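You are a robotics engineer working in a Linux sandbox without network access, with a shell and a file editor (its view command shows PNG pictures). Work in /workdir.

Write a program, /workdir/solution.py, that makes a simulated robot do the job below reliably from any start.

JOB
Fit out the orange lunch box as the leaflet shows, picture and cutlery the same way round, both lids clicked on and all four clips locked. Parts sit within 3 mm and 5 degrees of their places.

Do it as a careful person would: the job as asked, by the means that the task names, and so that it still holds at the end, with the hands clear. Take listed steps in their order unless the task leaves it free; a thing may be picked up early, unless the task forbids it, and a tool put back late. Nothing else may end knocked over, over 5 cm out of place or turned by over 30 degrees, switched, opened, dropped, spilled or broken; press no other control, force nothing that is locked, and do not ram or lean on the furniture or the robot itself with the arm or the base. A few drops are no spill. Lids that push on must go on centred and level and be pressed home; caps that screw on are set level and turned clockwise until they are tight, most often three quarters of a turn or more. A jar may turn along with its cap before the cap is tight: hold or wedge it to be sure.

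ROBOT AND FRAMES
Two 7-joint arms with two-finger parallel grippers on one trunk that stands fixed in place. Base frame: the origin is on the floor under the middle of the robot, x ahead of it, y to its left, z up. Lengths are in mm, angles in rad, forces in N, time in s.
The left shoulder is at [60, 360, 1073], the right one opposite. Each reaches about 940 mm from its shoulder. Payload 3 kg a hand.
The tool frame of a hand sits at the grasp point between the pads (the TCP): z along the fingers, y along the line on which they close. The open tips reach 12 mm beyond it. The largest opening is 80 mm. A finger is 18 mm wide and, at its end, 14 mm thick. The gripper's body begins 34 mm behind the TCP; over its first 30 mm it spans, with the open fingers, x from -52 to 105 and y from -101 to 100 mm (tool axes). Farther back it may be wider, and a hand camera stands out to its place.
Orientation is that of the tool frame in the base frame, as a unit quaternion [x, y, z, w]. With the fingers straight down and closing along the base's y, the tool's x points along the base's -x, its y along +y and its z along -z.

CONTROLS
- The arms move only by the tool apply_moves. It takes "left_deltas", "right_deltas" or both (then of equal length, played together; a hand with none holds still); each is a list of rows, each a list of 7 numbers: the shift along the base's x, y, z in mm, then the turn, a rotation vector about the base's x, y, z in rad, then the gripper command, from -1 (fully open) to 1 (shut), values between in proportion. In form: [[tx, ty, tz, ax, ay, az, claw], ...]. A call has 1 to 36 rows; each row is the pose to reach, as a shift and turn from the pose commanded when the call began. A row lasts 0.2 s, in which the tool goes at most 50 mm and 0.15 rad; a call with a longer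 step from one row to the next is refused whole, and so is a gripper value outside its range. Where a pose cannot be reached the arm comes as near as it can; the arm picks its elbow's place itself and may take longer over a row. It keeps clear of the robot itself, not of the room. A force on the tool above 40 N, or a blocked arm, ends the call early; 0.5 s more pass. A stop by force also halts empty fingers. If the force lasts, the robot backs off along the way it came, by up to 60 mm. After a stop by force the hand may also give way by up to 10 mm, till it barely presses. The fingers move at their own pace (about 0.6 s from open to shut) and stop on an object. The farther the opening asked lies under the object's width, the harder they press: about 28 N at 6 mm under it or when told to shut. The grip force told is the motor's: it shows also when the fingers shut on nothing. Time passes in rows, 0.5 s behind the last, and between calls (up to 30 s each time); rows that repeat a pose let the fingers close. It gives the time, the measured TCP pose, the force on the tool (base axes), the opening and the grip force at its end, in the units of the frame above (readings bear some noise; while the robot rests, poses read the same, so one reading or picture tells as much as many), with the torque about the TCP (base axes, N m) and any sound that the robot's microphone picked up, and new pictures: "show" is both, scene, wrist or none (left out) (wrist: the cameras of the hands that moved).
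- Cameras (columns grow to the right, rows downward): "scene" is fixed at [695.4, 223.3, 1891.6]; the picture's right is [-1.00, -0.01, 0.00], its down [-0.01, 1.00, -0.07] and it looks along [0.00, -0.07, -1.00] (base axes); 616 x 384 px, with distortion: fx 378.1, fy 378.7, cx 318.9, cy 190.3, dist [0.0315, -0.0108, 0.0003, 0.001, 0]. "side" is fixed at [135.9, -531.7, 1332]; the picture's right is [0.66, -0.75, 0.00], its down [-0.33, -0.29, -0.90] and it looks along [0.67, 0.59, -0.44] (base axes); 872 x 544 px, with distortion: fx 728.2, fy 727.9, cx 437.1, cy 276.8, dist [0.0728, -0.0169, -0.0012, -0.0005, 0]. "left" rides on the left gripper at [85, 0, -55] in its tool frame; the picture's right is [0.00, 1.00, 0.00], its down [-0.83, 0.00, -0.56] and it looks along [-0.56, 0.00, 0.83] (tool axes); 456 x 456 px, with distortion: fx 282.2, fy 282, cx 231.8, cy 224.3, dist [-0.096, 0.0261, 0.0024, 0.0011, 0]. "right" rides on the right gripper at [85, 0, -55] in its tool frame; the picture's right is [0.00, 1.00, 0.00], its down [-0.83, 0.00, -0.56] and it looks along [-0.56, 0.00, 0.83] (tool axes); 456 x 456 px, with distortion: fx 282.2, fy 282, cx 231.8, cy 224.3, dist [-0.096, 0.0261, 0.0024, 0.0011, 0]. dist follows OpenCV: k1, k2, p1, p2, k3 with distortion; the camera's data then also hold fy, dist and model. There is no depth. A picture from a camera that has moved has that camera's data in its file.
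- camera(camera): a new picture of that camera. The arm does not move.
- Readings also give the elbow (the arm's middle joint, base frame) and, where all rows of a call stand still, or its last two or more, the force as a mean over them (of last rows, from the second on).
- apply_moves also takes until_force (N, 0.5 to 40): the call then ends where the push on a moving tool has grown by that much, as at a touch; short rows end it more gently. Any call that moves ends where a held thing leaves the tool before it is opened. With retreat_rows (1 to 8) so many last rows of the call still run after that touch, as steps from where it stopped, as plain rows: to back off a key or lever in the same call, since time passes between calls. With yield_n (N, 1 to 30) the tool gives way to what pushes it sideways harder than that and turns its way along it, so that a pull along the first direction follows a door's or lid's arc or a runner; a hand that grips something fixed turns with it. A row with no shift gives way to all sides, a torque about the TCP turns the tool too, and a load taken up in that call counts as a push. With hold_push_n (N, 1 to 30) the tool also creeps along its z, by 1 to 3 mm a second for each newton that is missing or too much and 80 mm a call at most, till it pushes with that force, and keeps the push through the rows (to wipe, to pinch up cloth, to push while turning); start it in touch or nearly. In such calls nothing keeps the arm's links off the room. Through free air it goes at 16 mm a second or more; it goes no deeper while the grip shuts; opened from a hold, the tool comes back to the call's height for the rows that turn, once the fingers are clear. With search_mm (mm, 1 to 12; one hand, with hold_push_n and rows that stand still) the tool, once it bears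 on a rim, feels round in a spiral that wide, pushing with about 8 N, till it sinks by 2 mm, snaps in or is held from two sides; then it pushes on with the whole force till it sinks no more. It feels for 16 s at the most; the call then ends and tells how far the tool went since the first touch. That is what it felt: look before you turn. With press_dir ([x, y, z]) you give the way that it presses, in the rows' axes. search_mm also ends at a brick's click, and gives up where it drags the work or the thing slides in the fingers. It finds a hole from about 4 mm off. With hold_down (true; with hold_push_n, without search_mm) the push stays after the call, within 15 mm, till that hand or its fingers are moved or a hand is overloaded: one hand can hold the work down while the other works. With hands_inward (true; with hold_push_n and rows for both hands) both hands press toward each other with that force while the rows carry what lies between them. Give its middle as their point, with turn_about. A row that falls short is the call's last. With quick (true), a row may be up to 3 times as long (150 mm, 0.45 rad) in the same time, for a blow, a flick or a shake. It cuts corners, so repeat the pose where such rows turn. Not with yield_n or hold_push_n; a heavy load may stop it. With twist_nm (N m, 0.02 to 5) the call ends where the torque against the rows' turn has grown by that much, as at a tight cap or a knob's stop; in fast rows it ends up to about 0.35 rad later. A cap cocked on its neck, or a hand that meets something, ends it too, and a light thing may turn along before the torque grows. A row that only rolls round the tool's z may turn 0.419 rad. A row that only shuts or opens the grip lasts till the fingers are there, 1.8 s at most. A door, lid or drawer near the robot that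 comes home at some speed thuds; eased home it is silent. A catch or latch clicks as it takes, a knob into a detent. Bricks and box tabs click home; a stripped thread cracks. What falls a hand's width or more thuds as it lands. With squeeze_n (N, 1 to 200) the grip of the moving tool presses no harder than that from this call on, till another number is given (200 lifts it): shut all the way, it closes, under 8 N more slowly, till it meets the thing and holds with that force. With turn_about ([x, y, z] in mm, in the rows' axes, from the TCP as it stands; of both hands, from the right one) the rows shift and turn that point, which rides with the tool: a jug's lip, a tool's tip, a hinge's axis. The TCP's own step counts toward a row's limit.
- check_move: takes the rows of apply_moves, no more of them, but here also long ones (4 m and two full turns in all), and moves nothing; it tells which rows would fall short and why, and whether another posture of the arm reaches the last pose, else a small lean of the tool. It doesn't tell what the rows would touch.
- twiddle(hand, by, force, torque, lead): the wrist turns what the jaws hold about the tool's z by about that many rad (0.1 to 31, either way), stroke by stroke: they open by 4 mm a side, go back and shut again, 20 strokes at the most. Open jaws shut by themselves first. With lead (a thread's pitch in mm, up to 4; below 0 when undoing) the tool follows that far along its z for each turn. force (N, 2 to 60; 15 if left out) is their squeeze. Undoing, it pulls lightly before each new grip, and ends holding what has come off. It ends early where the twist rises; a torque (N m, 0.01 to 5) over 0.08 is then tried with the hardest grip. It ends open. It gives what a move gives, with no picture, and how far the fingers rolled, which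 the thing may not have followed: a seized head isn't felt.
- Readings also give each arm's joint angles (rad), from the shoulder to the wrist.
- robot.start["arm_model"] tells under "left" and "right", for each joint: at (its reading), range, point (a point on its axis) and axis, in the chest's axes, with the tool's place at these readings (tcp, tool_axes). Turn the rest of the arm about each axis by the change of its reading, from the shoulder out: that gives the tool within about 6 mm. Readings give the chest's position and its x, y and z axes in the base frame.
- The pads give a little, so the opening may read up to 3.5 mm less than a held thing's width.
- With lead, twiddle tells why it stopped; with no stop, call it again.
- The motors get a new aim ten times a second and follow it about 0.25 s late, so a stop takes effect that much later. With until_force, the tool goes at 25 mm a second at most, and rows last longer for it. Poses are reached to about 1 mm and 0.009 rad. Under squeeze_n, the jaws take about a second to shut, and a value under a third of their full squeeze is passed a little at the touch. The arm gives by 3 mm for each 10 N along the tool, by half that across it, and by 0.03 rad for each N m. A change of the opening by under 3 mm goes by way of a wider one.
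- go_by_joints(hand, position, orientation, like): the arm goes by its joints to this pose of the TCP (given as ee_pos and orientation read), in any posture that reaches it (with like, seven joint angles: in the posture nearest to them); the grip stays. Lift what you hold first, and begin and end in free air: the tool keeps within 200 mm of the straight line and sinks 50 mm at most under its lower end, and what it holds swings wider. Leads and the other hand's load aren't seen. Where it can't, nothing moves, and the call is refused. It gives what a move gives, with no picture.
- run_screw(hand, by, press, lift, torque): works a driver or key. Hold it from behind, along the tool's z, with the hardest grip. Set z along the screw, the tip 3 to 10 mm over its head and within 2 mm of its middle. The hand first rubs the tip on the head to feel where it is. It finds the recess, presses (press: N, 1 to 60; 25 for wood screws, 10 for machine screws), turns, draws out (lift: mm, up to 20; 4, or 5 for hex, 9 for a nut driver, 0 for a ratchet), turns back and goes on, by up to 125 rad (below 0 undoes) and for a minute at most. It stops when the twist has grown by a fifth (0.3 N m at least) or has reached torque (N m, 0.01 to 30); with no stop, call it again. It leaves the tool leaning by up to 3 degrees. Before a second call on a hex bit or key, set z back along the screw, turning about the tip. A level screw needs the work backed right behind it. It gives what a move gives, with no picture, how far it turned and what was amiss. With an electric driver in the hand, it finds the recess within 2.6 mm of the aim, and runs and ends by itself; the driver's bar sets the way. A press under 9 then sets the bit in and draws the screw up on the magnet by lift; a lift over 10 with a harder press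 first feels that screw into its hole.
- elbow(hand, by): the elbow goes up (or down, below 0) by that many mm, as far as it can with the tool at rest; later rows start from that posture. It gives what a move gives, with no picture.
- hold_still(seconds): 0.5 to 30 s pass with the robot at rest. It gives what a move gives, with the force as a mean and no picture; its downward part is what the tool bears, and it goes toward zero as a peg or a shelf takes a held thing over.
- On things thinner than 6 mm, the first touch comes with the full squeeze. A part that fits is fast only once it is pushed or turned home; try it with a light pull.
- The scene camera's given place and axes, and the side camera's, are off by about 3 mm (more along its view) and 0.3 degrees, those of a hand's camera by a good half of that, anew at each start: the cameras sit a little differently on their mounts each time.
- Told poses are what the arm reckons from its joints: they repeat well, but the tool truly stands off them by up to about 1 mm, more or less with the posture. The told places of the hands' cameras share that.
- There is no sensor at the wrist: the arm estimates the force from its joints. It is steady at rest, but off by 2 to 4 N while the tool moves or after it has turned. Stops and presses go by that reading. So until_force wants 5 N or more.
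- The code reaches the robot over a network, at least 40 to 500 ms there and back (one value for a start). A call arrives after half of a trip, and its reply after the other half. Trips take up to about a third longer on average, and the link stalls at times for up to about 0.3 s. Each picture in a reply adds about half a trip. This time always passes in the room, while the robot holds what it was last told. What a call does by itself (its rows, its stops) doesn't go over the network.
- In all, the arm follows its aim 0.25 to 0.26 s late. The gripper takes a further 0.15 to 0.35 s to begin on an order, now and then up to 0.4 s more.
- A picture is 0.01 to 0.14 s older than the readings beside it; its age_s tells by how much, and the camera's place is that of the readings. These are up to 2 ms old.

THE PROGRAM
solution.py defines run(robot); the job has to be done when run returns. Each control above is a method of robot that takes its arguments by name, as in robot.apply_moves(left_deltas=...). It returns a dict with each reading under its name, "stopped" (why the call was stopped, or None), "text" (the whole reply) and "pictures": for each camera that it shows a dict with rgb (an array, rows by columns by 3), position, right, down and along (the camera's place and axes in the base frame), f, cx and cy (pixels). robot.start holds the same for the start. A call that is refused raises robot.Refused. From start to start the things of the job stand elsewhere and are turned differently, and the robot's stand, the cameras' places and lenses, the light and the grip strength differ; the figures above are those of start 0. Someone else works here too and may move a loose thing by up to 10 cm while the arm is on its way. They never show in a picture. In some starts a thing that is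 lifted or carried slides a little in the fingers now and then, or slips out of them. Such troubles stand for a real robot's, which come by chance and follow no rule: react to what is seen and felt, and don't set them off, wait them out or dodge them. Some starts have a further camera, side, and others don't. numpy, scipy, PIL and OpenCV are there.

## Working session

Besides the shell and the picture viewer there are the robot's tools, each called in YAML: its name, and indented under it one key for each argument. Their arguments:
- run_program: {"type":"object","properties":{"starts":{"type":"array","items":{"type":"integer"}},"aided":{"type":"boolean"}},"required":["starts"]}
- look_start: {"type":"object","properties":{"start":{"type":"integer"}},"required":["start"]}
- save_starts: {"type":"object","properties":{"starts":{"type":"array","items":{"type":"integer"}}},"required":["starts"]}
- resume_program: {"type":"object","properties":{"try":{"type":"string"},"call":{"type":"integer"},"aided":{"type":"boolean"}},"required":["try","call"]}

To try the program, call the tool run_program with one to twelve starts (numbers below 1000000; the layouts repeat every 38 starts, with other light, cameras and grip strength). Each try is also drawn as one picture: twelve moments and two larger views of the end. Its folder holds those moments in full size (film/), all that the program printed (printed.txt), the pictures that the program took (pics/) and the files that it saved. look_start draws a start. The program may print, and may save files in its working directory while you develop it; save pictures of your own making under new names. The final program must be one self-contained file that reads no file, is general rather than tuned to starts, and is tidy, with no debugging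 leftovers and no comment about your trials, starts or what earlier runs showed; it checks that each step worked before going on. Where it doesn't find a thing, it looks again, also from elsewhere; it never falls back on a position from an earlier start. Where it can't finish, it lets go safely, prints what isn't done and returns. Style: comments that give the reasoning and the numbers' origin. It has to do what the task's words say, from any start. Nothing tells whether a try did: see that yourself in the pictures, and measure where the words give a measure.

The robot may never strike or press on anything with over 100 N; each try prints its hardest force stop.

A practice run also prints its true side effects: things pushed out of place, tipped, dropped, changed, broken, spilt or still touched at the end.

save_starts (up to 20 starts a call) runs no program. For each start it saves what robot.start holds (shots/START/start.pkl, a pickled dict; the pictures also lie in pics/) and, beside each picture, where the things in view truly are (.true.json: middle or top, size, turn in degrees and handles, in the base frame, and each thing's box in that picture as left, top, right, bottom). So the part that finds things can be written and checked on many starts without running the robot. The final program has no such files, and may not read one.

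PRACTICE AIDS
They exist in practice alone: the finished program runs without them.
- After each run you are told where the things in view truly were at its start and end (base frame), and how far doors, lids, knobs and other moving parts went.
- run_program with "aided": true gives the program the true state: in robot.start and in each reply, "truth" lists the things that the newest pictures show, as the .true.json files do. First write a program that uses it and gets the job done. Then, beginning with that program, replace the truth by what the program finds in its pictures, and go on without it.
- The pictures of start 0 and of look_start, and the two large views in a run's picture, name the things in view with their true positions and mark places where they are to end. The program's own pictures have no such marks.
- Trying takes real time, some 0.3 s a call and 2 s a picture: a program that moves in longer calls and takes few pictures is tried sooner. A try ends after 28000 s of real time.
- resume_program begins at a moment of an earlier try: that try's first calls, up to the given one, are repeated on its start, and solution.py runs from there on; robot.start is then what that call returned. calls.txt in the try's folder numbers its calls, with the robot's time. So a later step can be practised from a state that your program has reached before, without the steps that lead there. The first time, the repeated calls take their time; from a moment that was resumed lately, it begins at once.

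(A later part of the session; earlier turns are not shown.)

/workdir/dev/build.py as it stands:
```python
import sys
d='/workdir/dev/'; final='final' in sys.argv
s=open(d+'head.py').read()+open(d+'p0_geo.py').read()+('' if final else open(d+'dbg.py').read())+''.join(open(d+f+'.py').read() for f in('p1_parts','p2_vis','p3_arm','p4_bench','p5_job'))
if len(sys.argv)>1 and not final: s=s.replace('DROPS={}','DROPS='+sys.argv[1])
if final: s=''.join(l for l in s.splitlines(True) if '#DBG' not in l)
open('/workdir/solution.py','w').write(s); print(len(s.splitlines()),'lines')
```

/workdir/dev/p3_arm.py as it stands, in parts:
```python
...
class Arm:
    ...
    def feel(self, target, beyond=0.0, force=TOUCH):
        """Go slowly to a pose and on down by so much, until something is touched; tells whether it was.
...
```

run_program:
  starts: [26]
  aided: true

```text
start 26: the program ran to its end; ended at 146 s after 96 calls; force stops 0; side effects: none; picture: runs/062_start26/film.png
truly, at the start (base frame, mm): lunch box divider middle [730.0, 25.0, 791.0], turned -90.0 degrees; pickle tub middle [743.0, -275.0, 776.0], turned -51.0 degrees; small spoon middle [697.0, -100.0, 784.0], turned -90.0 degrees; small fork middle [655.0, -100.0, 783.0], turned -90.0 degrees; pickle tub lid middle [811.0, -65.0, 775.0], turned -95.0 degrees; balloon lunch box lid middle [725.0, 435.0, 799.0], turned -90.0 degrees; purple lunch box left end clip middle [745.0, -430.0, 932.0], turned to -0.0 degrees (shut 0.0, open 110.0); purple lunch box near side clip middle [685.0, -534.0, 932.0], turned to -0.0 degrees (shut 0.0, open 110.0); orange lunch box right end clip middle [725.0, 321.0, 805.0], turned to 110.0 degrees (shut 0.0, open 110.0); purple lunch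 box lid middle [750.0, -530.0, 941.0], turned -87.0 degrees; orange lunch box middle [735.0, 185.0, 794.0], turned -90.0 degrees; purple lunch box middle [750.0, -530.0, 915.0], turned -87.0 degrees; lunch box work board middle [715.0, 185.0, 779.0], turned -90.0 degrees; orange lunch box near side clip middle [650.0, 435.0, 805.0], turned to 110.0 degrees (shut 0.0, open 110.0); orange lunch box far side clip middle [800.0, 435.0, 805.0], turned to 110.0 degrees (shut 0.0, open 110.0); lunch box leaflet middle [929.0, 199.0, 893.0], turned -90.0 degrees
truly, at the end (base frame, mm): lunch box divider middle [730.0, 25.0, 791.0], turned -90.0 degrees; pickle tub middle [743.0, -275.0, 776.0], turned -51.0 degrees; small spoon middle [697.0, -100.0, 784.0], turned -90.0 degrees; small fork middle [655.0, -100.0, 783.0], turned -90.0 degrees; pickle tub lid middle [647.0, -10.0, 775.0], turned -120.0 degrees; balloon lunch box lid middle [725.0, 435.0, 799.0], turned -90.0 degrees; orange lunch box middle [735.0, 185.0, 794.0], turned -90.0 degrees; lunch box work board middle [715.0, 185.0, 779.0], turned -90.0 degrees; orange lunch box near side clip middle [650.0, 435.0, 805.0], turned to 110.0 degrees (shut 0.0, open 110.0); orange lunch box right end clip middle [725.0, 321.0, 805.0], turned to 110.0 degrees (shut 0.0, open 110.0); lunch box leaflet middle [929.0, 199.0, 893.0], turned -90.0 degrees; wrapped steel spoon middle [988.0, -154.0, 764.0], turned -127.0 degrees; orange lunch box left end clip middle [725.0, 548.0, 805.0], turned to 110.0 degrees (shut 0.0, open 110.0); right bench cupboard door middle [691.0, 21.0, 398.0], turned to 0.0 degrees (shut 0.0, open 108.0); small spoon label middle [1060.0, -59.0, 761.0], its own corners [[1053.0, -26.0, 760.0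], [1026.0, -62.0, 760.0], [1066.0, -92.0, 760.0], [1093.0, -56.0, 760.0]], 100% lying open
truly, parts that move: purple lunch box left end clip turns from 0 (shut) to 110 (open) degrees: -0 at the start, -0 to -0 on the way, -0 at the end; purple lunch box near side clip turns from 0 (shut) to 110 (open) degrees: -0 at the start, -0 to -0 on the way, -0 at the end; orange lunch box right end clip turns from 0 (shut) to 110 (open) degrees: 110 at the start, 110 to 110 on the way, 110 at the end; orange lunch box near side clip turns from 0 (shut) to 110 (open) degrees: 110 at the start, 110 to 110 on the way, 110 at the end; orange lunch box far side clip turns from 0 (shut) to 110 (open) degrees: 110 at the start, 110 to 110 on the way, 110 at the end; pink lunch box right end clip turns from 0 (shut) to 110 (open) degrees: -0 at the start, -0 to -0 on the way, -0 at the end; right bench cupboard door turns from 0 (shut) to 108 (open) degrees: 0 at the start, 0 to 0 on the way, 0 at the end; orange lunch box left end clip turns from 0 (shut) to 110 (open) degrees: 110 at the start, 110 to 110 on the way, 110 at the end
```

```bash
cd /workdir/dev && for s in 26; do echo == $s; ./lg 062_start$s | awk '/^PLAN|^END/{on=1} on' | sed -E "s/^ LOOK ([0-9]+).*\| (tlid [^|]*).*/ L\1 \2/" | grep -E "^STEP|^END|TROUBLE|PLAN|tips room|TOUCH|triang|^ L[0-9]" | awk '/^ L[0-9]/{k=$0; sub(/^ L[0-9]+/,"",k); if(k==p) next; p=k} {print}' | cut -c1-170; done
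```

```text
== 26
PLAN tub lid right [-20 0 15.4 0 -20 0.] 53 [150 -320 -9. 0 0 30.]
 L2 tlid 811 -65 775 y-5 t0 
 L3 tlid 885 -136 837 y30 t1 
 43.7 r [132.6 -329.9 7.1] e-24 yaw 29.5 [10.1 -16.6] err [0.7 0.1 5.2] F 0.2 0.8 1.6 w 53.1 30.5 TOUCH12
STEP draw [150.8 -319.8 -8.6 0.2 -0.5 30.1] (250, 670)
 L4 tlid 884 -136 766 y30 t0 
 triangulate tub lid 0.90 (array([149.4, -320.2, -7.8, 0.1, 0.1, 29.3]), np.float64(0.0))
 tips room 12.0
 79.7 r [124.1 -334.7 18.8] e-33 yaw 169.7 [-6.2 -34.6] err [-0.5 -0.3 6.8] F 0.8 0.1 0.4 w 0.0 24.4 TOUCH15
 L7 tlid 863 -174 766 y14 t0 
 triangulate tub lid 0.79 (array([127.9, -357.7, -8.4, -0.5, -0.2, 13.9]), np.float64(1.0))
PLAN tub lid right [0 0 15.6 -46.6 0 173.9] 53 [-88. -195. 0 0 0 -30.]
 L11 tlid 646 -10 845 y-30 t1 
 143.0 r [-88. -194.2 15.4] e39 yaw 150.1 [-14.2 -26.3] err [0.1 0.5 5.9] F -0.5 0.1 -1.3 w 53.3 31.3 TOUCH11
```

```bash
cd /workdir/dev && cat > head.py <<'EOF'
"""Fit out the orange lunch box as its leaflet shows.

The leaflet's order: divider, tub, tub lid (clicked on), fork, spoon, box lid
(clicked on), then the side clips and the end clips.

Parts are found by laying models of their outlines on the hand cameras' pictures.
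For each part the arm and grip are chosen that keep clear of everything known; a
part that no single grip can both take and put in is handed over on the work
board. The load is measured in the hand over the box and lowered by feel. After
each step a look into the box, and the sounds heard, tell what is left to do, so
a part that has slipped, fallen or been moved is simply found and fetched again.

Sections: geometry, parts, vision, arms, bench, job.
"""

EOF
python3 build.py
```

```text
1584 lines
```

run_program:
  starts: [170,171,172,173,174,175,176,177]
  aided: true

```text
start 170: the program ran to its end; ended at 425 s after 267 calls; force stops 0; side effects: none; picture: runs/063_start170/film.png
truly, at the start (base frame, mm): lunch box divider middle [780.0, 25.0, 791.0], turned -90.0 degrees; pickle tub middle [821.0, -50.0, 785.0], turned -90.0 degrees; small spoon middle [747.0, -100.0, 784.0], turned -90.0 degrees; small fork middle [705.0, -100.0, 783.0], turned -90.0 degrees; pickle tub lid middle [712.0, -204.0, 773.0], turned 94.0 degrees; balloon lunch box lid middle [775.0, 435.0, 799.0], turned -90.0 degrees; orange lunch box right end clip middle [775.0, 321.0, 805.0], turned to 110.0 degrees (shut 0.0, open 110.0); orange lunch box middle [785.0, 185.0, 794.0], turned -90.0 degrees; lunch box work board middle [765.0, 185.0, 779.0], turned -90.0 degrees; orange lunch box near side clip middle [700.0, 435.0, 805.0], turned to 110.0 degrees (shut 0.0, open 110.0); purple lunch box left end clip middle [795.0, -430.0, 932.0], turned to -0.0 degrees (shut 0.0, open 110.0); orange lunch box far side clip middle [850.0, 435.0, 805.0], turned to 110.0 degrees (shut 0.0, open 110.0); lunch box leaflet middle [979.0, 199.0, 893.0], turned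 -90.0 degrees; purple lunch box near side clip middle [735.0, -534.0, 932.0], turned to -0.0 degrees (shut 0.0, open 110.0); purple lunch box lid middle [800.0, -530.0, 941.0], turned -87.0 degrees; orange lunch box left end clip middle [775.0, 548.0, 805.0], turned to 110.0 degrees (shut 0.0, open 110.0)
truly, at the end (base frame, mm): lunch box divider middle [785.0, 169.0, 794.0], turned -89.0 degrees; pickle tub middle [784.0, 131.0, 788.0], turned 90.0 degrees; small spoon middle [804.0, 222.0, 792.0], turned -89.0 degrees; small fork middle [764.0, 222.0, 791.0], turned -90.0 degrees; pickle tub lid middle [784.0, 131.0, 807.0], turned 90.0 degrees; balloon lunch box lid middle [784.0, 186.0, 820.0], turned -89.0 degrees; purple lunch box near side clip middle [735.0, -534.0, 932.0], turned to -0.0 degrees (shut 0.0, open 110.0); purple lunch box left end clip middle [795.0, -430.0, 932.0], turned to -0.0 degrees (shut 0.0, open 110.0); purple lunch box lid middle [800.0, -530.0, 941.0], turned -87.0 degrees; purple lunch box middle [800.0, -530.0, 915.0], turned -87.0 degrees
truly, parts that move: orange lunch box right end clip turns from 0 (shut) to 110 (open) degrees: 110 at the start, 0.2 to 110 on the way, 0.2 at the end; orange lunch box near side clip turns from 0 (shut) to 110 (open) degrees: 110 at the start, 0.5 to 110 on the way, 0.5 at the end; purple lunch box left end clip turns from 0 (shut) to 110 (open) degrees: -0 at the start, -0 to -0 on the way, -0 at the end; orange lunch box far side clip turns from 0 (shut) to 110 (open) degrees: 110 at the start, 0.2 to 110 on the way, 0.3 at the end; purple lunch box near side clip turns from 0 (shut) to 110 (open) degrees: -0 at the start, -0 to -0 on the way, -0 at the end; orange lunch box left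 end clip turns from 0 (shut) to 110 (open) degrees: 110 at the start, 0.2 to 110 on the way, 0.2 at the end; pink lunch box right end clip turns from 0 (shut) to 110 (open) degrees: -0 at the start, -0 to -0 on the way, -0 at the end; right bench cupboard door turns from 0 (shut) to 108 (open) degrees: 0 at the start, 0 to 0 on the way, 0 at the end
The lunch box is fitted out and locked.

start 171: the program ran to its end; ended at 327 s after 209 calls; force stops 0; side effects: none; picture: runs/063_start171/film.png
truly, at the start (base frame, mm): lunch box divider middle [680.0, 25.0, 791.0], turned -90.0 degrees; pickle tub middle [721.0, -50.0, 785.0], turned -90.0 degrees; small spoon middle [647.0, -100.0, 784.0], turned -90.0 degrees; small fork middle [605.0, -100.0, 783.0], turned -90.0 degrees; pickle tub lid middle [810.0, -169.0, 766.0], turned -29.0 degrees; balloon lunch box lid middle [675.0, 435.0, 799.0], turned -90.0 degrees; orange lunch box middle [685.0, 185.0, 794.0], turned -90.0 degrees; orange lunch box right end clip middle [675.0, 322.0, 805.0], turned to 110.0 degrees (shut 0.0, open 110.0); lunch box work board middle [665.0, 185.0, 779.0], turned -90.0 degrees; purple lunch box left end clip middle [695.0, -430.0, 932.0], turned to -0.0 degrees (shut 0.0, open 110.0); orange lunch box near side clip middle [600.0, 435.0, 805.0], turned to 110.0 degrees (shut 0.0, open 110.0); purple lunch box near side clip middle [636.0, -533.0, 932.0], turned to -0.0 degrees (shut 0.0, open 110.0); purple lunch box lid middle [700.0, -530.0, 941.0], turned -87.0 degrees; purple lunch box middle [700.0, -530.0, 915.0], turned -87.0 degrees; orange lunch box far side clip middle [750.0, 435.0, 805.0], turned to 110.0 degrees (shut 0.0, open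 110.0); lunch box leaflet middle [879.0, 199.0, 893.0], turned -90.0 degrees
truly, at the end (base frame, mm): lunch box divider middle [686.0, 169.0, 794.0], turned -91.0 degrees; pickle tub middle [685.0, 132.0, 788.0], turned -91.0 degrees; small spoon middle [707.0, 222.0, 792.0], turned -92.0 degrees; small fork middle [668.0, 223.0, 791.0], turned -91.0 degrees; pickle tub lid middle [685.0, 132.0, 807.0], turned -91.0 degrees; balloon lunch box lid middle [687.0, 186.0, 820.0], turned -91.0 degrees; purple lunch box near side clip middle [636.0, -533.0, 932.0], turned to -0.0 degrees (shut 0.0, open 110.0); purple lunch box left end clip middle [695.0, -430.0, 932.0], turned to -0.0 degrees (shut 0.0, open 110.0); purple lunch box lid middle [700.0, -530.0, 941.0], turned -87.0 degrees; purple lunch box middle [700.0, -530.0, 915.0], turned -87.0 degrees; orange lunch box left end clip middle [688.0, 291.0, 812.0], turned to 0.2 degrees (shut 0.0, open 110.0); orange lunch box near side clip middle [621.0, 187.0, 811.0], turned to 0.3 degrees (shut 0.0, open 110.0); lunch box work board middle [665.0, 185.0, 779.0], turned -90.0 degrees
truly, parts that move: orange lunch box right end clip turns from 0 (shut) to 110 (open) degrees: 110 at the start, 0.2 to 110 on the way, 0.2 at the end; purple lunch box left end clip turns from 0 (shut) to 110 (open) degrees: -0 at the start, -0 to -0 on the way, -0 at the end; orange lunch box near side clip turns from 0 (shut) to 110 (open) degrees: 110 at the start, 0.2 to 110 on the way, 0.3 at the end; purple lunch box near side clip turns from 0 (shut) to 110 (open) degrees: -0 at the start, -0 to -0 on the way, -0 at the end; orange lunch box far side clip turns from 0 (shut) to 110 (open) degrees: 110 at the start, 0.2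 to 110 on the way, 0.3 at the end; pink lunch box right end clip turns from 0 (shut) to 110 (open) degrees: -0 at the start, -0 to -0 on the way, -0 at the end; right bench cupboard door turns from 0 (shut) to 108 (open) degrees: 0 at the start, 0 to 0 on the way, 0 at the end; orange lunch box left end clip turns from 0 (shut) to 110 (open) degrees: 110 at the start, 0.2 to 110 on the way, 0.2 at the end
The lunch box is fitted out and locked.

start 172: the program ran to its end; ended at 409 s after 270 calls; force stops 0; side effects: none; picture: runs/063_start172/film.png
truly, at the start (base frame, mm): lunch box divider middle [730.0, -25.0, 791.0], turned -90.0 degrees; pickle tub middle [786.0, -120.0, 785.0], turned -83.0 degrees; small spoon middle [697.0, -150.0, 784.0], turned -90.0 degrees; small fork middle [655.0, -150.0, 783.0], turned -90.0 degrees; pickle tub lid middle [753.0, -295.0, 766.0], turned 84.0 degrees; balloon lunch box lid middle [725.0, 385.0, 799.0], turned -90.0 degrees; orange lunch box middle [735.0, 135.0, 794.0], turned -90.0 degrees; orange lunch box right end clip middle [725.0, 271.0, 805.0], turned to 110.0 degrees (shut 0.0, open 110.0); lunch box work board middle [715.0, 135.0, 779.0], turned -90.0 degrees; orange lunch box near side clip middle [650.0, 385.0, 805.0], turned to 110.0 degrees (shut 0.0, open 110.0); lunch box leaflet middle [929.0, 149.0, 893.0], turned -90.0 degrees; purple lunch box left end clip middle [745.0, -480.0, 932.0], turned to -0.0 degrees (shut 0.0, open 110.0); orange lunch box far side clip middle [800.0, 385.0, 805.0], turned to 110.0 degrees (shut 0.0, open 110.0); purple lunch box near side clip middle [685.0, -584.0, 932.0], turned to -0.0 degrees (shut 0.0, open 110.0)
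truly, at the end (base frame, mm): lunch box divider middle [738.0, 118.0, 794.0], turned -90.0 degrees; pickle tub middle [737.0, 82.0, 788.0], turned 90.0 degrees; small spoon middle [756.0, 173.0, 792.0], turned -90.0 degrees; small fork middle [716.0, 173.0, 791.0], turned -90.0 degrees; pickle tub lid middle [737.0, 82.0, 807.0], turned 90.0 degrees; balloon lunch box lid middle [736.0, 136.0, 820.0], turned -90.0 degrees; purple lunch box near side clip middle [685.0, -584.0, 932.0], turned to -0.0 degrees (shut 0.0, open 110.0); purple lunch box left end clip middle [745.0, -480.0, 932.0], turned to -0.0 degrees (shut 0.0, open 110.0); purple lunch box lid middle [750.0, -580.0, 941.0], turned -87.0 degrees; purple lunch box middle [750.0, -580.0, 915.0], turned -87.0 degrees
truly, parts that move: orange lunch box right end clip turns from 0 (shut) to 110 (open) degrees: 110 at the start, 0.2 to 110 on the way, 0.3 at the end; orange lunch box near side clip turns from 0 (shut) to 110 (open) degrees: 110 at the start, 0.5 to 110 on the way, 0.5 at the end; purple lunch box left end clip turns from 0 (shut) to 110 (open) degrees: -0 at the start, -0 to -0 on the way, -0 at the end; orange lunch box far side clip turns from 0 (shut) to 110 (open) degrees: 110 at the start, 0.1 to 110 on the way, 0.3 at the end; purple lunch box near side clip turns from 0 (shut) to 110 (open) degrees: -0 at the start, -0 to -0 on the way, -0 at the end; orange lunch box left end clip turns from 0 (shut) to 110 (open) degrees: 110 at the start, 0.2 to 110 on the way, 0.2 at the end; right bench cupboard door turns from 0 (shut) to 108 (open) degrees: 0 at the start, 0 to 0 on the way, 0 at the end; purple lunch box far side clip turns from 0 (shut) to 110 (open) degrees: -0 at the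 start, -0 to -0 on the way, -0 at the end
The lunch box is fitted out and locked.

start 173: the program ran to its end; ended at 437 s after 288 calls; force stops 0; side effects: none; picture: runs/063_start173/film.png
truly, at the start (base frame, mm): lunch box divider middle [680.0, 25.0, 791.0], turned -90.0 degrees; pickle tub middle [721.0, -50.0, 785.0], turned -90.0 degrees; small spoon middle [647.0, -100.0, 784.0], turned -90.0 degrees; small fork middle [605.0, -100.0, 783.0], turned -90.0 degrees; pickle tub lid middle [800.0, -133.0, 771.0], turned -59.0 degrees; balloon lunch box lid middle [675.0, 435.0, 799.0], turned -90.0 degrees; purple lunch box left end clip middle [695.0, -430.0, 932.0], turned to -0.0 degrees (shut 0.0, open 110.0); orange lunch box middle [685.0, 185.0, 794.0], turned -90.0 degrees; orange lunch box right end clip middle [675.0, 321.0, 805.0], turned to 110.0 degrees (shut 0.0, open 110.0); lunch box work board middle [665.0, 185.0, 779.0], turned -90.0 degrees; orange lunch box near side clip middle [600.0, 435.0, 805.0], turned to 110.0 degrees (shut 0.0, open 110.0); purple lunch box lid middle [700.0, -530.0, 941.0], turned -87.0 degrees; purple lunch box near side clip middle [635.0, -534.0, 932.0], turned to -0.0 degrees (shut 0.0, open 110.0); purple lunch box middle [700.0, -530.0, 915.0], turned -87.0 degrees; orange lunch box far side clip middle [750.0, 435.0, 805.0], turned to 110.0 degrees (shut 0.0, open 110.0); lunch box leaflet middle [879.0, 199.0, 893.0], turned -90.0 degrees
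truly, at the end (base frame, mm): lunch box divider middle [686.0, 166.0, 794.0], turned -91.0 degrees; pickle tub middle [685.0, 130.0, 788.0], turned 90.0 degrees; small spoon middle [705.0, 220.0, 792.0], turned -90.0 degrees; small fork middle [665.0, 221.0, 791.0], turned -91.0 degrees; pickle tub lid middle [686.0, 130.0, 807.0], turned -90.0 degrees; balloon lunch box lid middle [686.0, 184.0, 820.0], turned -90.0 degrees; purple lunch box near side clip middle [635.0, -534.0, 932.0], turned to -0.0 degrees (shut 0.0, open 110.0); purple lunch box left end clip middle [695.0, -430.0, 932.0], turned to -0.0 degrees (shut 0.0, open 110.0); purple lunch box lid middle [700.0, -530.0, 941.0], turned -87.0 degrees; purple lunch box middle [700.0, -530.0, 915.0], turned -87.0 degrees; orange lunch box left end clip middle [686.0, 288.0, 812.0], turned to 0.2 degrees (shut 0.0, open 110.0); purple lunch box far side clip middle [764.0, -527.0, 932.0], turned to -0.0 degrees (shut 0.0, open 110.0); orange lunch box near side clip middle [620.0, 184.0, 811.0], turned to 0.4 degrees (shut 0.0, open 110.0); lunch box work board middle [665.0, 185.0, 779.0], turned -90.0 degrees
truly, parts that move: purple lunch box left end clip turns from 0 (shut) to 110 (open) degrees: -0 at the start, -0 to -0 on the way, -0 at the end; orange lunch box right end clip turns from 0 (shut) to 110 (open) degrees: 110 at the start, 0.2 to 110 on the way, 0.2 at the end; orange lunch box near side clip turns from 0 (shut) to 110 (open) degrees: 110 at the start, 0.2 to 110 on the way, 0.4 at the end; purple lunch box near side clip turns from 0 (shut) to 110 (open) degrees: -0 at the start, -0 to -0 on the way, -0 at the end; orange lunch box far side clip turns from 0 (shut) to 110 (open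) degrees: 110 at the start, 0.1 to 110 on the way, 0.3 at the end; orange lunch box left end clip turns from 0 (shut) to 110 (open) degrees: 110 at the start, 0.2 to 110 on the way, 0.2 at the end; right bench cupboard door turns from 0 (shut) to 108 (open) degrees: 0 at the start, 0 to 0 on the way, 0 at the end; pink lunch box right end clip turns from 0 (shut) to 110 (open) degrees: -0 at the start, -0 to -0 on the way, -0 at the end
the grip on the tub reads 26.3 mm instead of 18.2
The lunch box is fitted out and locked.

start 174: the program ran to its end; ended at 428 s after 255 calls; force stops 0; side effects: none; picture: runs/063_start174/film.png
truly, at the start (base frame, mm): lunch box divider middle [680.0, 75.0, 791.0], turned -90.0 degrees; pickle tub middle [789.0, -21.0, 781.0], turned -173.0 degrees; small spoon middle [647.0, -50.0, 784.0], turned -90.0 degrees; small fork middle [605.0, -50.0, 783.0], turned -90.0 degrees; pickle tub lid middle [673.0, -159.0, 772.0], turned 124.0 degrees; balloon lunch box lid middle [675.0, 485.0, 799.0], turned -90.0 degrees; purple lunch box left end clip middle [695.0, -380.0, 932.0], turned to -0.0 degrees (shut 0.0, open 110.0); orange lunch box right end clip middle [675.0, 371.0, 805.0], turned to 110.0 degrees (shut 0.0, open 110.0); purple lunch box near side clip middle [635.0, -484.0, 932.0], turned to -0.0 degrees (shut 0.0, open 110.0); purple lunch box lid middle [700.0, -480.0, 941.0], turned -87.0 degrees; purple lunch box middle [700.0, -480.0, 915.0], turned -87.0 degrees; orange lunch box middle [685.0, 235.0, 794.0], turned -90.0 degrees; orange lunch box near side clip middle [600.0, 485.0, 805.0], turned to 110.0 degrees (shut 0.0, open 110.0); lunch box work board middle [665.0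, 235.0, 779.0], turned -90.0 degrees; orange lunch box far side clip middle [750.0, 485.0, 805.0], turned to 110.0 degrees (shut 0.0, open 110.0); lunch box leaflet middle [879.0, 249.0, 893.0], turned -90.0 degrees
truly, at the end (base frame, mm): lunch box divider middle [686.0, 219.0, 794.0], turned -90.0 degrees; pickle tub middle [685.0, 183.0, 788.0], turned -90.0 degrees; small spoon middle [705.0, 271.0, 792.0], turned -90.0 degrees; small fork middle [665.0, 272.0, 791.0], turned -90.0 degrees; pickle tub lid middle [685.0, 183.0, 807.0], turned 90.0 degrees; balloon lunch box lid middle [685.0, 236.0, 820.0], turned -90.0 degrees; purple lunch box near side clip middle [635.0, -484.0, 932.0], turned to -0.0 degrees (shut 0.0, open 110.0); purple lunch box lid middle [700.0, -480.0, 941.0], turned -87.0 degrees; purple lunch box left end clip middle [695.0, -380.0, 932.0], turned to -0.0 degrees (shut 0.0, open 110.0); purple lunch box middle [700.0, -480.0, 915.0], turned -87.0 degrees; orange lunch box near side clip middle [619.0, 237.0, 811.0], turned to 0.3 degrees (shut 0.0, open 110.0); orange lunch box left end clip middle [686.0, 341.0, 812.0], turned to 0.2 degrees (shut 0.0, open 110.0); lunch box work board middle [665.0, 235.0, 779.0], turned -90.0 degrees; orange lunch box middle [685.0, 237.0, 794.0], turned -90.0 degrees
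truly, parts that move: purple lunch box left end clip turns from 0 (shut) to 110 (open) degrees: -0 at the start, -0 to -0 on the way, -0 at the end; orange lunch box right end clip turns from 0 (shut) to 110 (open) degrees: 110 at the start, 0.2 to 110 on the way, 0.2 at the end; purple lunch box near side clip turns from 0 (shut) to 110 (open) degrees: -0 at the start, -0 to -0 on the way, -0 at the end; orange lunch box near side clip turns from 0 (shut) to 110 (open) degrees: 110 at the start, 0.2 to 110 on the way, 0.3 at the end; orange lunch box far side clip turns from 0 (shut) to 110 (open) degrees: 110 at the start, 0.2 to 110 on the way, 0.3 at the end; orange lunch box left end clip turns from 0 (shut) to 110 (open) degrees: 110 at the start, 0.2 to 110 on the way, 0.2 at the end; right bench cupboard door turns from 0 (shut) to 108 (open) degrees: 0 at the start, 0 to 0 on the way, 0 at the end
The lunch box is fitted out and locked.

start 175: the program ran to its end; ended at 338 s after 233 calls; force stops 0; side effects: none; picture: runs/063_start175/film.png
truly, at the start (base frame, mm): lunch box divider middle [680.0, 75.0, 791.0], turned -90.0 degrees; pickle tub middle [721.0, 0.0, 785.0], turned -90.0 degrees; small spoon middle [647.0, -50.0, 784.0], turned -90.0 degrees; small fork middle [605.0, -50.0, 783.0], turned -90.0 degrees; pickle tub lid middle [717.0, -169.0, 771.0], turned -166.0 degrees; balloon lunch box lid middle [675.0, 485.0, 799.0], turned -90.0 degrees; purple lunch box left end clip middle [695.0, -380.0, 932.0], turned to -0.0 degrees (shut 0.0, open 110.0); orange lunch box right end clip middle [675.0, 371.0, 805.0], turned to 110.0 degrees (shut 0.0, open 110.0); purple lunch box near side clip middle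 [635.0, -484.0, 932.0], turned to -0.0 degrees (shut 0.0, open 110.0); orange lunch box middle [685.0, 235.0, 794.0], turned -90.0 degrees; orange lunch box near side clip middle [600.0, 485.0, 805.0], turned to 110.0 degrees (shut 0.0, open 110.0); lunch box work board middle [665.0, 235.0, 779.0], turned -90.0 degrees; purple lunch box lid middle [700.0, -480.0, 941.0], turned -87.0 degrees; purple lunch box middle [700.0, -480.0, 915.0], turned -87.0 degrees; orange lunch box far side clip middle [750.0, 485.0, 805.0], turned to 110.0 degrees (shut 0.0, open 110.0); lunch box leaflet middle [879.0, 249.0, 893.0], turned -90.0 degrees
truly, at the end (base frame, mm): lunch box divider middle [684.0, 217.0, 794.0], turned -91.0 degrees; pickle tub middle [684.0, 180.0, 788.0], turned -90.0 degrees; small spoon middle [704.0, 270.0, 792.0], turned -91.0 degrees; small fork middle [664.0, 273.0, 791.0], turned -91.0 degrees; pickle tub lid middle [684.0, 180.0, 807.0], turned 91.0 degrees; balloon lunch box lid middle [684.0, 235.0, 820.0], turned -91.0 degrees; purple lunch box near side clip middle [635.0, -484.0, 932.0], turned to -0.0 degrees (shut 0.0, open 110.0); purple lunch box lid middle [700.0, -480.0, 941.0], turned -87.0 degrees; purple lunch box left end clip middle [695.0, -380.0, 932.0], turned to -0.0 degrees (shut 0.0, open 110.0); purple lunch box middle [700.0, -480.0, 915.0], turned -87.0 degrees; purple lunch box right end clip middle [705.0, -581.0, 932.0], turned to -0.0 degrees (shut 0.0, open 110.0); orange lunch box near side clip middle [619.0, 235.0, 811.0], turned to 0.4 degrees (shut 0.0, open 110.0); orange lunch box left end clip middle [685.0, 339.0, 812.0], turned to 0.2 degrees (shut 0.0, open 110.0); purple lunch box far side clip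 middle [764.0, -477.0, 932.0], turned to -0.0 degrees (shut 0.0, open 110.0); lunch box work board middle [665.0, 235.0, 779.0], turned -90.0 degrees; orange lunch box middle [684.0, 235.0, 794.0], turned -91.0 degrees
truly, parts that move: purple lunch box left end clip turns from 0 (shut) to 110 (open) degrees: -0 at the start, -0 to -0 on the way, -0 at the end; orange lunch box right end clip turns from 0 (shut) to 110 (open) degrees: 110 at the start, 0.2 to 110 on the way, 0.2 at the end; purple lunch box near side clip turns from 0 (shut) to 110 (open) degrees: -0 at the start, -0 to -0 on the way, -0 at the end; orange lunch box near side clip turns from 0 (shut) to 110 (open) degrees: 110 at the start, 0.4 to 110 on the way, 0.4 at the end; orange lunch box far side clip turns from 0 (shut) to 110 (open) degrees: 110 at the start, 0.2 to 110 on the way, 0.3 at the end; purple lunch box right end clip turns from 0 (shut) to 110 (open) degrees: -0 at the start, -0 to -0 on the way, -0 at the end; purple lunch box far side clip turns from 0 (shut) to 110 (open) degrees: -0 at the start, -0 to -0 on the way, -0 at the end; pink lunch box right end clip turns from 0 (shut) to 110 (open) degrees: -0 at the start, -0 to -0 on the way, -0 at the end
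The lunch box is fitted out and locked.

start 176: the program ran to its end; ended at 319 s after 211 calls; force stops 0; side effects: none; picture: runs/063_start176/film.png
truly, at the start (base frame, mm): lunch box divider middle [630.0, 25.0, 791.0], turned -90.0 degrees; pickle tub middle [671.0, -50.0, 785.0], turned -90.0 degrees; small spoon middle [597.0, -100.0, 784.0], turned -90.0 degrees; small fork middle [555.0, -100.0, 783.0], turned -90.0 degrees; pickle tub lid middle [587.0, -239.0, 766.0], turned -91.0 degrees; balloon lunch box lid middle [625.0, 435.0, 799.0], turned -90.0 degrees; purple lunch box left end clip middle [645.0, -430.0, 932.0], turned to -0.0 degrees (shut 0.0, open 110.0); orange lunch box right end clip middle [625.0, 321.0, 805.0], turned to 110.0 degrees (shut 0.0, open 110.0); orange lunch box middle [635.0, 185.0, 794.0], turned -90.0 degrees; lunch box work board middle [615.0, 185.0, 779.0], turned -90.0 degrees; orange lunch box near side clip middle [550.0, 435.0, 805.0], turned to 110.0 degrees (shut 0.0, open 110.0); lunch box leaflet middle [829.0, 199.0, 893.0], turned -90.0 degrees; purple lunch box lid middle [650.0, -530.0, 941.0], turned -87.0 degrees; purple lunch box near side clip middle [585.0, -533.0, 932.0], turned to -0.0 degrees (shut 0.0, open 110.0); orange lunch box far side clip middle [700.0, 435.0, 805.0], turned to 110.0 degrees (shut 0.0, open 110.0); purple lunch box middle [650.0, -530.0, 915.0], turned -87.0 degrees
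truly, at the end (base frame, mm): lunch box divider middle [635.0, 167.0, 794.0], turned -90.0 degrees; pickle tub middle [634.0, 130.0, 788.0], turned -90.0 degrees; small spoon middle [655.0, 220.0, 792.0], turned -90.0 degrees; small fork middle [615.0, 220.0, 791.0], turned -91.0 degrees; pickle tub lid middle [634.0, 130.0, 807.0], turned -90.0 degrees; balloon lunch box lid middle [634.0, 184.0, 820.0], turned -91.0 degrees; purple lunch box near side clip middle [585.0, -533.0, 932.0], turned to -0.0 degrees (shut 0.0, open 110.0); purple lunch box left end clip middle [645.0, -430.0, 932.0], turned to -0.0 degrees (shut 0.0, open 110.0); purple lunch box lid middle [650.0, -530.0, 941.0], turned -87.0 degrees; purple lunch box middle [650.0, -530.0, 915.0], turned -87.0 degrees; purple lunch box right end clip middle [655.0, -631.0, 932.0], turned to -0.0 degrees (shut 0.0, open 110.0); orange lunch box left end clip middle [635.0, 289.0, 812.0], turned to 0.2 degrees (shut 0.0, open 110.0); orange lunch box near side clip middle [569.0, 185.0, 811.0], turned to 0.4 degrees (shut 0.0, open 110.0); lunch box work board middle [615.0, 185.0, 779.0], turned -90.0 degrees; orange lunch box middle [635.0, 185.0, 794.0], turned -90.0 degrees
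truly, parts that move: purple lunch box left end clip turns from 0 (shut) to 110 (open) degrees: -0 at the start, -0 to -0 on the way, -0 at the end; orange lunch box right end clip turns from 0 (shut) to 110 (open) degrees: 110 at the start, 0.2 to 110 on the way, 0.2 at the end; orange lunch box near side clip turns from 0 (shut) to 110 (open) degrees: 110 at the start, 0.2 to 110 on the way, 0.4 at the end; purple lunch box near side clip turns from 0 (shut) to 110 (open) degrees: -0 at the start, -0 to -0 on the way, -0 at the end; orange lunch box far side clip turns from 0 (shut) to 110 (open) degrees: 110 at the start, 0.1 to 110 on the way, 0.3 at the end; orange lunch box left end clip turns from 0 (shut) to 110 (open) degrees: 110 at the start, 0.2 to 110 on the way, 0.2 at the end; right bench cupboard door turns from 0 (shut) to 108 (open) degrees: 0 at the start, 0 to 0 on the way, 0 at the end; purple lunch box right end clip turns from 0 (shut) to 110 (open) degrees: -0 at the start, -0 to -0 on the way, -0 at the end
The lunch box is fitted out and locked.

start 177: the program ran to its end; ended at 356 s after 237 calls; force stops 0; side effects: none; picture: runs/063_start177/film.png
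truly, at the start (base frame, mm): lunch box divider middle [680.0, -25.0, 791.0], turned -90.0 degrees; pickle tub middle [804.0, -234.0, 776.0], turned 23.0 degrees; small spoon middle [647.0, -150.0, 784.0], turned -90.0 degrees; small fork middle [605.0, -150.0, 783.0], turned -90.0 degrees; pickle tub lid middle [717.0, -142.0, 775.0], turned 86.0 degrees; balloon lunch box lid middle [675.0, 385.0, 799.0], turned -90.0 degrees; purple lunch box left end clip middle [695.0, -480.0, 932.0], turned to -0.0 degrees (shut 0.0, open 110.0); orange lunch box right end clip middle [675.0, 271.0, 805.0], turned to 110.0 degrees (shut 0.0, open 110.0); orange lunch box middle [685.0, 135.0, 794.0], turned -90.0 degrees; orange lunch box near side clip middle [600.0, 385.0, 805.0], turned to 110.0 degrees (shut 0.0, open 110.0); lunch box work board middle [665.0, 135.0, 779.0], turned -90.0 degrees; purple lunch box near side clip middle [635.0, -584.0, 932.0], turned to -0.0 degrees (shut 0.0, open 110.0); orange lunch box far side clip middle [750.0, 385.0, 805.0], turned to 110.0 degrees (shut 0.0, open 110.0); purple lunch box lid middle [700.0, -580.0, 941.0], turned -87.0 degrees; lunch box leaflet middle [879.0, 149.0, 893.0], turned -90.0 degrees; purple lunch box middle [700.0, -580.0, 915.0], turned -87.0 degrees
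truly, at the end (base frame, mm): lunch box divider middle [685.0, 118.0, 794.0], turned -90.0 degrees; pickle tub middle [685.0, 83.0, 788.0], turned -89.0 degrees; small spoon middle [704.0, 172.0, 792.0], turned -89.0 degrees; small fork middle [664.0, 172.0, 791.0], turned -90.0 degrees; pickle tub lid middle [685.0, 83.0, 807.0], turned 91.0 degrees; balloon lunch box lid middle [685.0, 136.0, 820.0], turned -89.0 degrees; purple lunch box near side clip middle [635.0, -584.0, 932.0], turned to -0.0 degrees (shut 0.0, open 110.0); purple lunch box left end clip middle [695.0, -480.0, 932.0], turned to -0.0 degrees (shut 0.0, open 110.0); purple lunch box lid middle [700.0, -580.0, 941.0], turned -87.0 degrees; purple lunch box middle [700.0, -580.0, 915.0], turned -87.0 degrees; orange lunch box left end clip middle [683.0, 240.0, 812.0], turned to 0.2 degrees (shut 0.0, open 110.0); orange lunch box near side clip middle [619.0, 135.0, 811.0], turned to 0.3 degrees (shut 0.0, open 110.0)
truly, parts that move: purple lunch box left end clip turns from 0 (shut) to 110 (open) degrees: -0 at the start, -0 to -0 on the way, -0 at the end; orange lunch box right end clip turns from 0 (shut) to 110 (open) degrees: 110 at the start, 0.2 to 110 on the way, 0.2 at the end; orange lunch box near side clip turns from 0 (shut) to 110 (open) degrees: 110 at the start, 0.2 to 110 on the way, 0.3 at the end; purple lunch box near side clip turns from 0 (shut) to 110 (open) degrees: -0 at the start, -0 to -0 on the way, -0 at the end; orange lunch box far side clip turns from 0 (shut) to 110 (open) degrees: 110 at the start, 0.2 to 110 on the way, 0.3 at the end; purple lunch box far side clip turns from 0 (shut) to 110 (open) degrees: -0 at the start, -0 to -0 on the way, -0 at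 the end; orange lunch box left end clip turns from 0 (shut) to 110 (open) degrees: 110 at the start, 0.2 to 110 on the way, 0.2 at the end; white basket handle turns from 0 (shut) to 180 (open) degrees: -0 at the start, -0 to -0 on the way, -0 at the end
The lunch box is fitted out and locked.
```

```bash
cd /workdir/dev && for s in 170 171 172 173 174 175 176 177; do echo "== $s $(./ev 063_start$s | sed -E 's/;I:[a-z ]* [01]\.[0-9]\/[0-2]\.[0-9]//g' | tr '\n' ' ')"; done; echo; cat ../runs/063*/log.txt | grep -E "confirm|in hand" | sed -E 's/  (confirm|in hand) ([a-z ]*) ([01]\.[0-9]+) (slid ([01]\.[0-9]+))?.*/\1_\2|\3|\5/' | awk -F'|' '{v=($3>$2)?$3:$2; if(!($1 in m)||v<m[$1]) m[$1]=v} END{for(k in m) print k,m[k]}'
```

```text
== 170 STEP divider;put -0.3 STEP tub;put -0.6 STEP tub lid;put -0.5;press 0.3 True STEP fork;put -1.1 STEP spoon;put -0.5 STEP box lid;put -0.1;press 0.5 True near 0 far 0 right 3 left 4; 
== 171 STEP divider;put -0.7 STEP tub;put -0.3 STEP tub lid;put -0.5;press 0.4 True STEP fork;put 0.8 STEP spoon;put 0.4 STEP box lid;put 0.5;press 0.7 True near 1 far 2 right 3 left 4; 
== 172 STEP divider;put -0.2 STEP tub;put -0.3 STEP tub lid;put -0.7;press 0.2 True STEP fork;put -0.5 STEP spoon;put -0.6 STEP box lid;put -1.4;press 0.6 True near 0 far 2 right 3 left 4; 
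== 173 STEP divider;put -0.3 STEP tub;TROUBLE the grip on the tub reads 26.3 mm instead of 18.2 STEP tub;put -0.5 STEP tub lid;put -0.7;press 0.1 True STEP fork;put -0.3 STEP spoon;put 0.4 STEP box lid;put -1.5;press 0.6 True near 1 far 2 right 3 left 4; 
== 174 STEP divider;put 0.1 STEP tub;put 0.6 STEP tub lid;put -0.7;press 0.1 STEP fork;put 0.0 STEP spoon;put -0.3 STEP box lid;put 0.5;press 0.7 True near 1 far 2 right 3 left 4; 
== 175 STEP divider;put -0.0 STEP tub;put -0.4 STEP tub lid;put -0.2;press 0.1 True STEP fork;put -0.8 STEP spoon;put 0.5 STEP box lid;put -0.7;press 0.8 near 0 far 1 right 3 left 4; 
== 176 STEP divider;put 0.1 STEP tub;put -0.7 STEP tub lid;put -0.4;press 0.4 STEP fork;put -0.5 STEP spoon;put 0.2 STEP box lid;put -0.9;press 0.3 True near 1 far 2 right 3 left 4; 
== 177 STEP divider;put 0.2 STEP tub;put -0.9 STEP tub lid;put -0.3;press -0.1 True STEP fork;put -0.4 STEP spoon;put 0.5 STEP box lid;put -0.8;press 0.6 True near 1 far 2 right 3 left 4; 

in hand_fork 0.91
confirm_tub 0.98
in hand_spoon 0.48
in hand_tub 0.92
in hand_box lid 0.99
confirm_orange box 0.80
in hand_tub lid 0.84
```

```bash
cd /workdir/dev && grep -H "in hand spoon" ../runs/06[3]*/log.txt ../runs/05[578]*/log.txt | cut -c1-150; f=$(grep -l "in hand spoon 0.4" ../runs/063*/log.txt); r=$(basename $(dirname $f)); cat ../runs/$r/printed.txt; ./sh $r spoon spoon; ./lg 063_start174 | grep -A3 -B2 "^PRESS tub" | cut -c1-170
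```

```text
../runs/063_start170/log.txt:  in hand spoon 0.48 slid 0.48 [-0.2  0.1  0.6 -0.2  0.3 -0. ] [-0.2  0.   0.7 -0.5  0.3  0. ]
../runs/063_start170/log.txt:  in hand spoon 0.93 slid 0.94 [-0.2  0.3 -0.3 -0.1  0.3  0.4] [-0.5  0.3  0.  -0.1  0.2  0.4]
../runs/063_start171/log.txt:  in hand spoon 0.90 slid 0.90 [-0.1  0.  -0.4  0.1 -0.   0.1] [-0.5  0.   0.   0.2 -0.3  0.1]
../runs/063_start172/log.txt:  in hand spoon 0.72 slid 0.74 [-0.2  0.4  0.5  0.4 -0.1 -0.4] [-0.2  0.8  0.5  1.1  0.  -0.7]
../runs/063_start172/log.txt:  in hand spoon 0.52 slid 0.94 [-0.  -0.1  0.6  0.   0.1  0.6] [-0.7  0.1  2.1 -0.2  2.9  0. ]
../runs/063_start173/log.txt:  in hand spoon 0.85 slid 0.91 [ 0.   0.4 -0.   0.1 -0.3 -0. ] [-0.3  0.4  5.1  0.6 12.4  0.1]
../runs/063_start174/log.txt:  in hand spoon 0.76 slid 0.92 [-0.2  0.  -0.5 -0.2  0.   0.3] [-0.9 -0.2  4.9  0.4 11.6  0.9]
../runs/063_start175/log.txt:  in hand spoon 0.90 slid 0.95 [-0.2  0.1 -0.5  0.7 -0.   0.2] [-1.1  0.1  0.4  1.  -0.5  0.2]
../runs/063_start176/log.txt:  in hand spoon 0.87 slid 0.92 [-0.2  0.  -0.2  0.3 -0.1  0. ] [-1.1 -0.1  5.5 -0.2 11.9  0.3]
../runs/063_start177/log.txt:  in hand spoon 0.96 slid 0.96 [-0.4 -0.   0.8  0.3  1.4 -0.1] [-0.6 -0.   0.9  0.4  1.4 -0.1]
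../runs/055_start127/log.txt:  in hand spoon 0.90 slid 0.92 [-0.  -0.1 -0.2  0.1 -0.3 -0. ] [-0.7 -0.1  0.4  0.2 -0.7 -0. ]
../runs/055_start128/log.txt:  in hand spoon 0.67 slid 0.68 [-0.   0.1 -0.1  0.1 -0.2 -0.2] [-0.   0.2 -0.1 -0.  -0.3 -0.2]
../runs/055_start128/log.txt:  in hand spoon 0.96 slid 0.96 [-0.2 -0.  -0.3 -0.3  0.2  0.1] [-0.4 -0.1 -0.1 -0.4  0.1  0.1]
../runs/055_start129/log.txt:  in hand spoon 0.48 slid 0.48 [ 0.2 -0.   0.6  0.  -0.5  0. ] [ 0.1 -0.1  0.7 -1.  -0.9 -0.1]
../runs/055_start129/log.txt:  in hand spoon 0.91 slid 0.91 [-0.   0.2 -0.9  0.4 -0.3 -0.1] [-0.2  0.3 -0.7  0.6 -0.4 -0.1]
../runs/055_start130/log.txt:  in hand spoon 0.92 slid 0.93 [-0.   0.2 -0.6 -0.4 -0.2  0.1] [-0.3  0.2 -0.4 -0.5 -0.4  0.1]
../runs/055_start130/log.txt:  in hand spoon 0.95 slid 0.95 [ 0.1  0.1 -0.1  0.5 -0.1  0.1] [ 0.3  0.1 -0.3  0.7 -0.   0.1]
../runs/055_start151/log.txt:  in hand spoon 0.75 slid 0.76 [-0.2  0.2 -0.  -0.2  0.2 -0.1] [-0.2  0.1  0.  -0.5  0.3  0. ]
../runs/055_start151/log.txt:  in hand spoon 0.94 slid 0.95 [-0.2  0.1 -1.3  0.5 -0.1 -0.1] [-0.5  0.2 -1.   0.7 -0.3 -0.1]
../runs/055_start156/log.txt:  in hand spoon 0.94 slid 0.94 [-0.3  0.4  0.2  0.   0.  -0.3] [-0.3  0.4  0.2  0.  -0.  -0.3]
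../runs/055_start156/log.txt:  in hand spoon 0.95 slid 0.95 [-0.1 -0.1 -1.3 -0.  -0.4 -0.4] [-0.8 -0.1 -0.7 -0.1 -0.7 -0.4]
../runs/057_start151/log.txt:  in hand spoon 0.75 slid 0.75 [-0.3  0.7  0.1  0.2 -0.1 -0.6] [-0.4  0.8  0.1  0.5 -0.2 -0.7]
../runs/057_start151/log.txt:  in hand spoon 0.93 slid 0.95 [ 0.  -0.1 -0.9 -0.  -0.1 -0.1] [ 0.2 -0.1 -1.2 -0.1  0.  -0.1]
../runs/058_start163/log.txt:  in hand spoon 0.56 slid 0.50 [-0.5  0.4 -0.1 -0.  -0.1 -0.7] [ 1.3  0.1 -6.6  9.6 -2.4  0.7]
../runs/058_start163/log.txt:  in hand spoon 0.98 slid 0.97 [ 0.1  0.1  0.  -0.1 -0.3  0. ] [ 0.4  0.1 -0.2 -0.1 -0.2  0. ]
../runs/058_start169/log.txt:  in hand spoon 0.72 slid 0.72 [-0.3 -0.3 -1.3 -0.  -0.1 -0.2] [-0.3 -0.3 -1.4 -0.1 -0.2 -0.2]
../runs/058_start169/log.txt:  in hand spoon 0.97 slid 0.97 [-0.1 -0.  -1.   0.1  0.   0.1] [-0.1 -0.  -1.   0.1  0.   0.1]
The lunch box is fitted out and locked.
STEP spoon
PLAN spoon right [0 16. 13. 0 0 90.] 8.8 [-88. -195. 0 0 0 -0.]
 L21 spoon 747 -100 784 y0 t0 
 L22 spoon 696 -11 842 y0 t0 
 in hand spoon 0.48 slid 0.48 [-0.2 0.1 0.6 -0.2 0.3 -0.] [-0.2 0 0.7 -0.5 0.3 0.]
PLAN spoon left [0 16. 13. 0 0 -90.] 8.8 None
 L23 spoon 696 -11 772 y0 t0 
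 L24 spoon 803 221 863 y0 t1 
 in hand spoon 0.93 slid 0.94 [-0.2 0.3 -0.3 -0.1 0.3 0.4] [-0.5 0.3 0 -0.1 0.2 0.4]
PUT spoon short -0.5 [0.6 -0.3] False
 L25 spoon 803 221 792 y1 t0 
 234.0 l [-0.7 -52.7 77.] e38 yaw -90.5 [-0.3 0.2] err [0.3 0.1 0.2] F 1.4 1.3 0.5 w 0.0 33.6
 237.9 l [-0.5 -52.5 56.7] e39 yaw -90.5 [-0.3 0.2] err [0.6 0.3 6.1] F 0.0 0.6 0.5 w 0.0 33.9 TOUCH15
PRESS tub lid short 0.1 False
 239.1 l [-1.6 -53.1 68.1] e37 yaw -90.0 [0.2 0.3] err [-0.5 -0.3 -0.5] F -0.2 1.0 -1.6 w 0.0 33.9 heard: snap
 241.2 l [-0.9 -28.2 110.4] e16 yaw -48.3 [0.4 -0.3] err [-0.3 0 -0.1] F -1.1 0.0 0.1 w 79.7 0.1
 243.4 l [0.5 -3. 152.9] e0 yaw -7.1 [0.1 -0.] err [0.1 0.4 -0.] F -1.9 0.3 2.4 w 79.7 0.1
```

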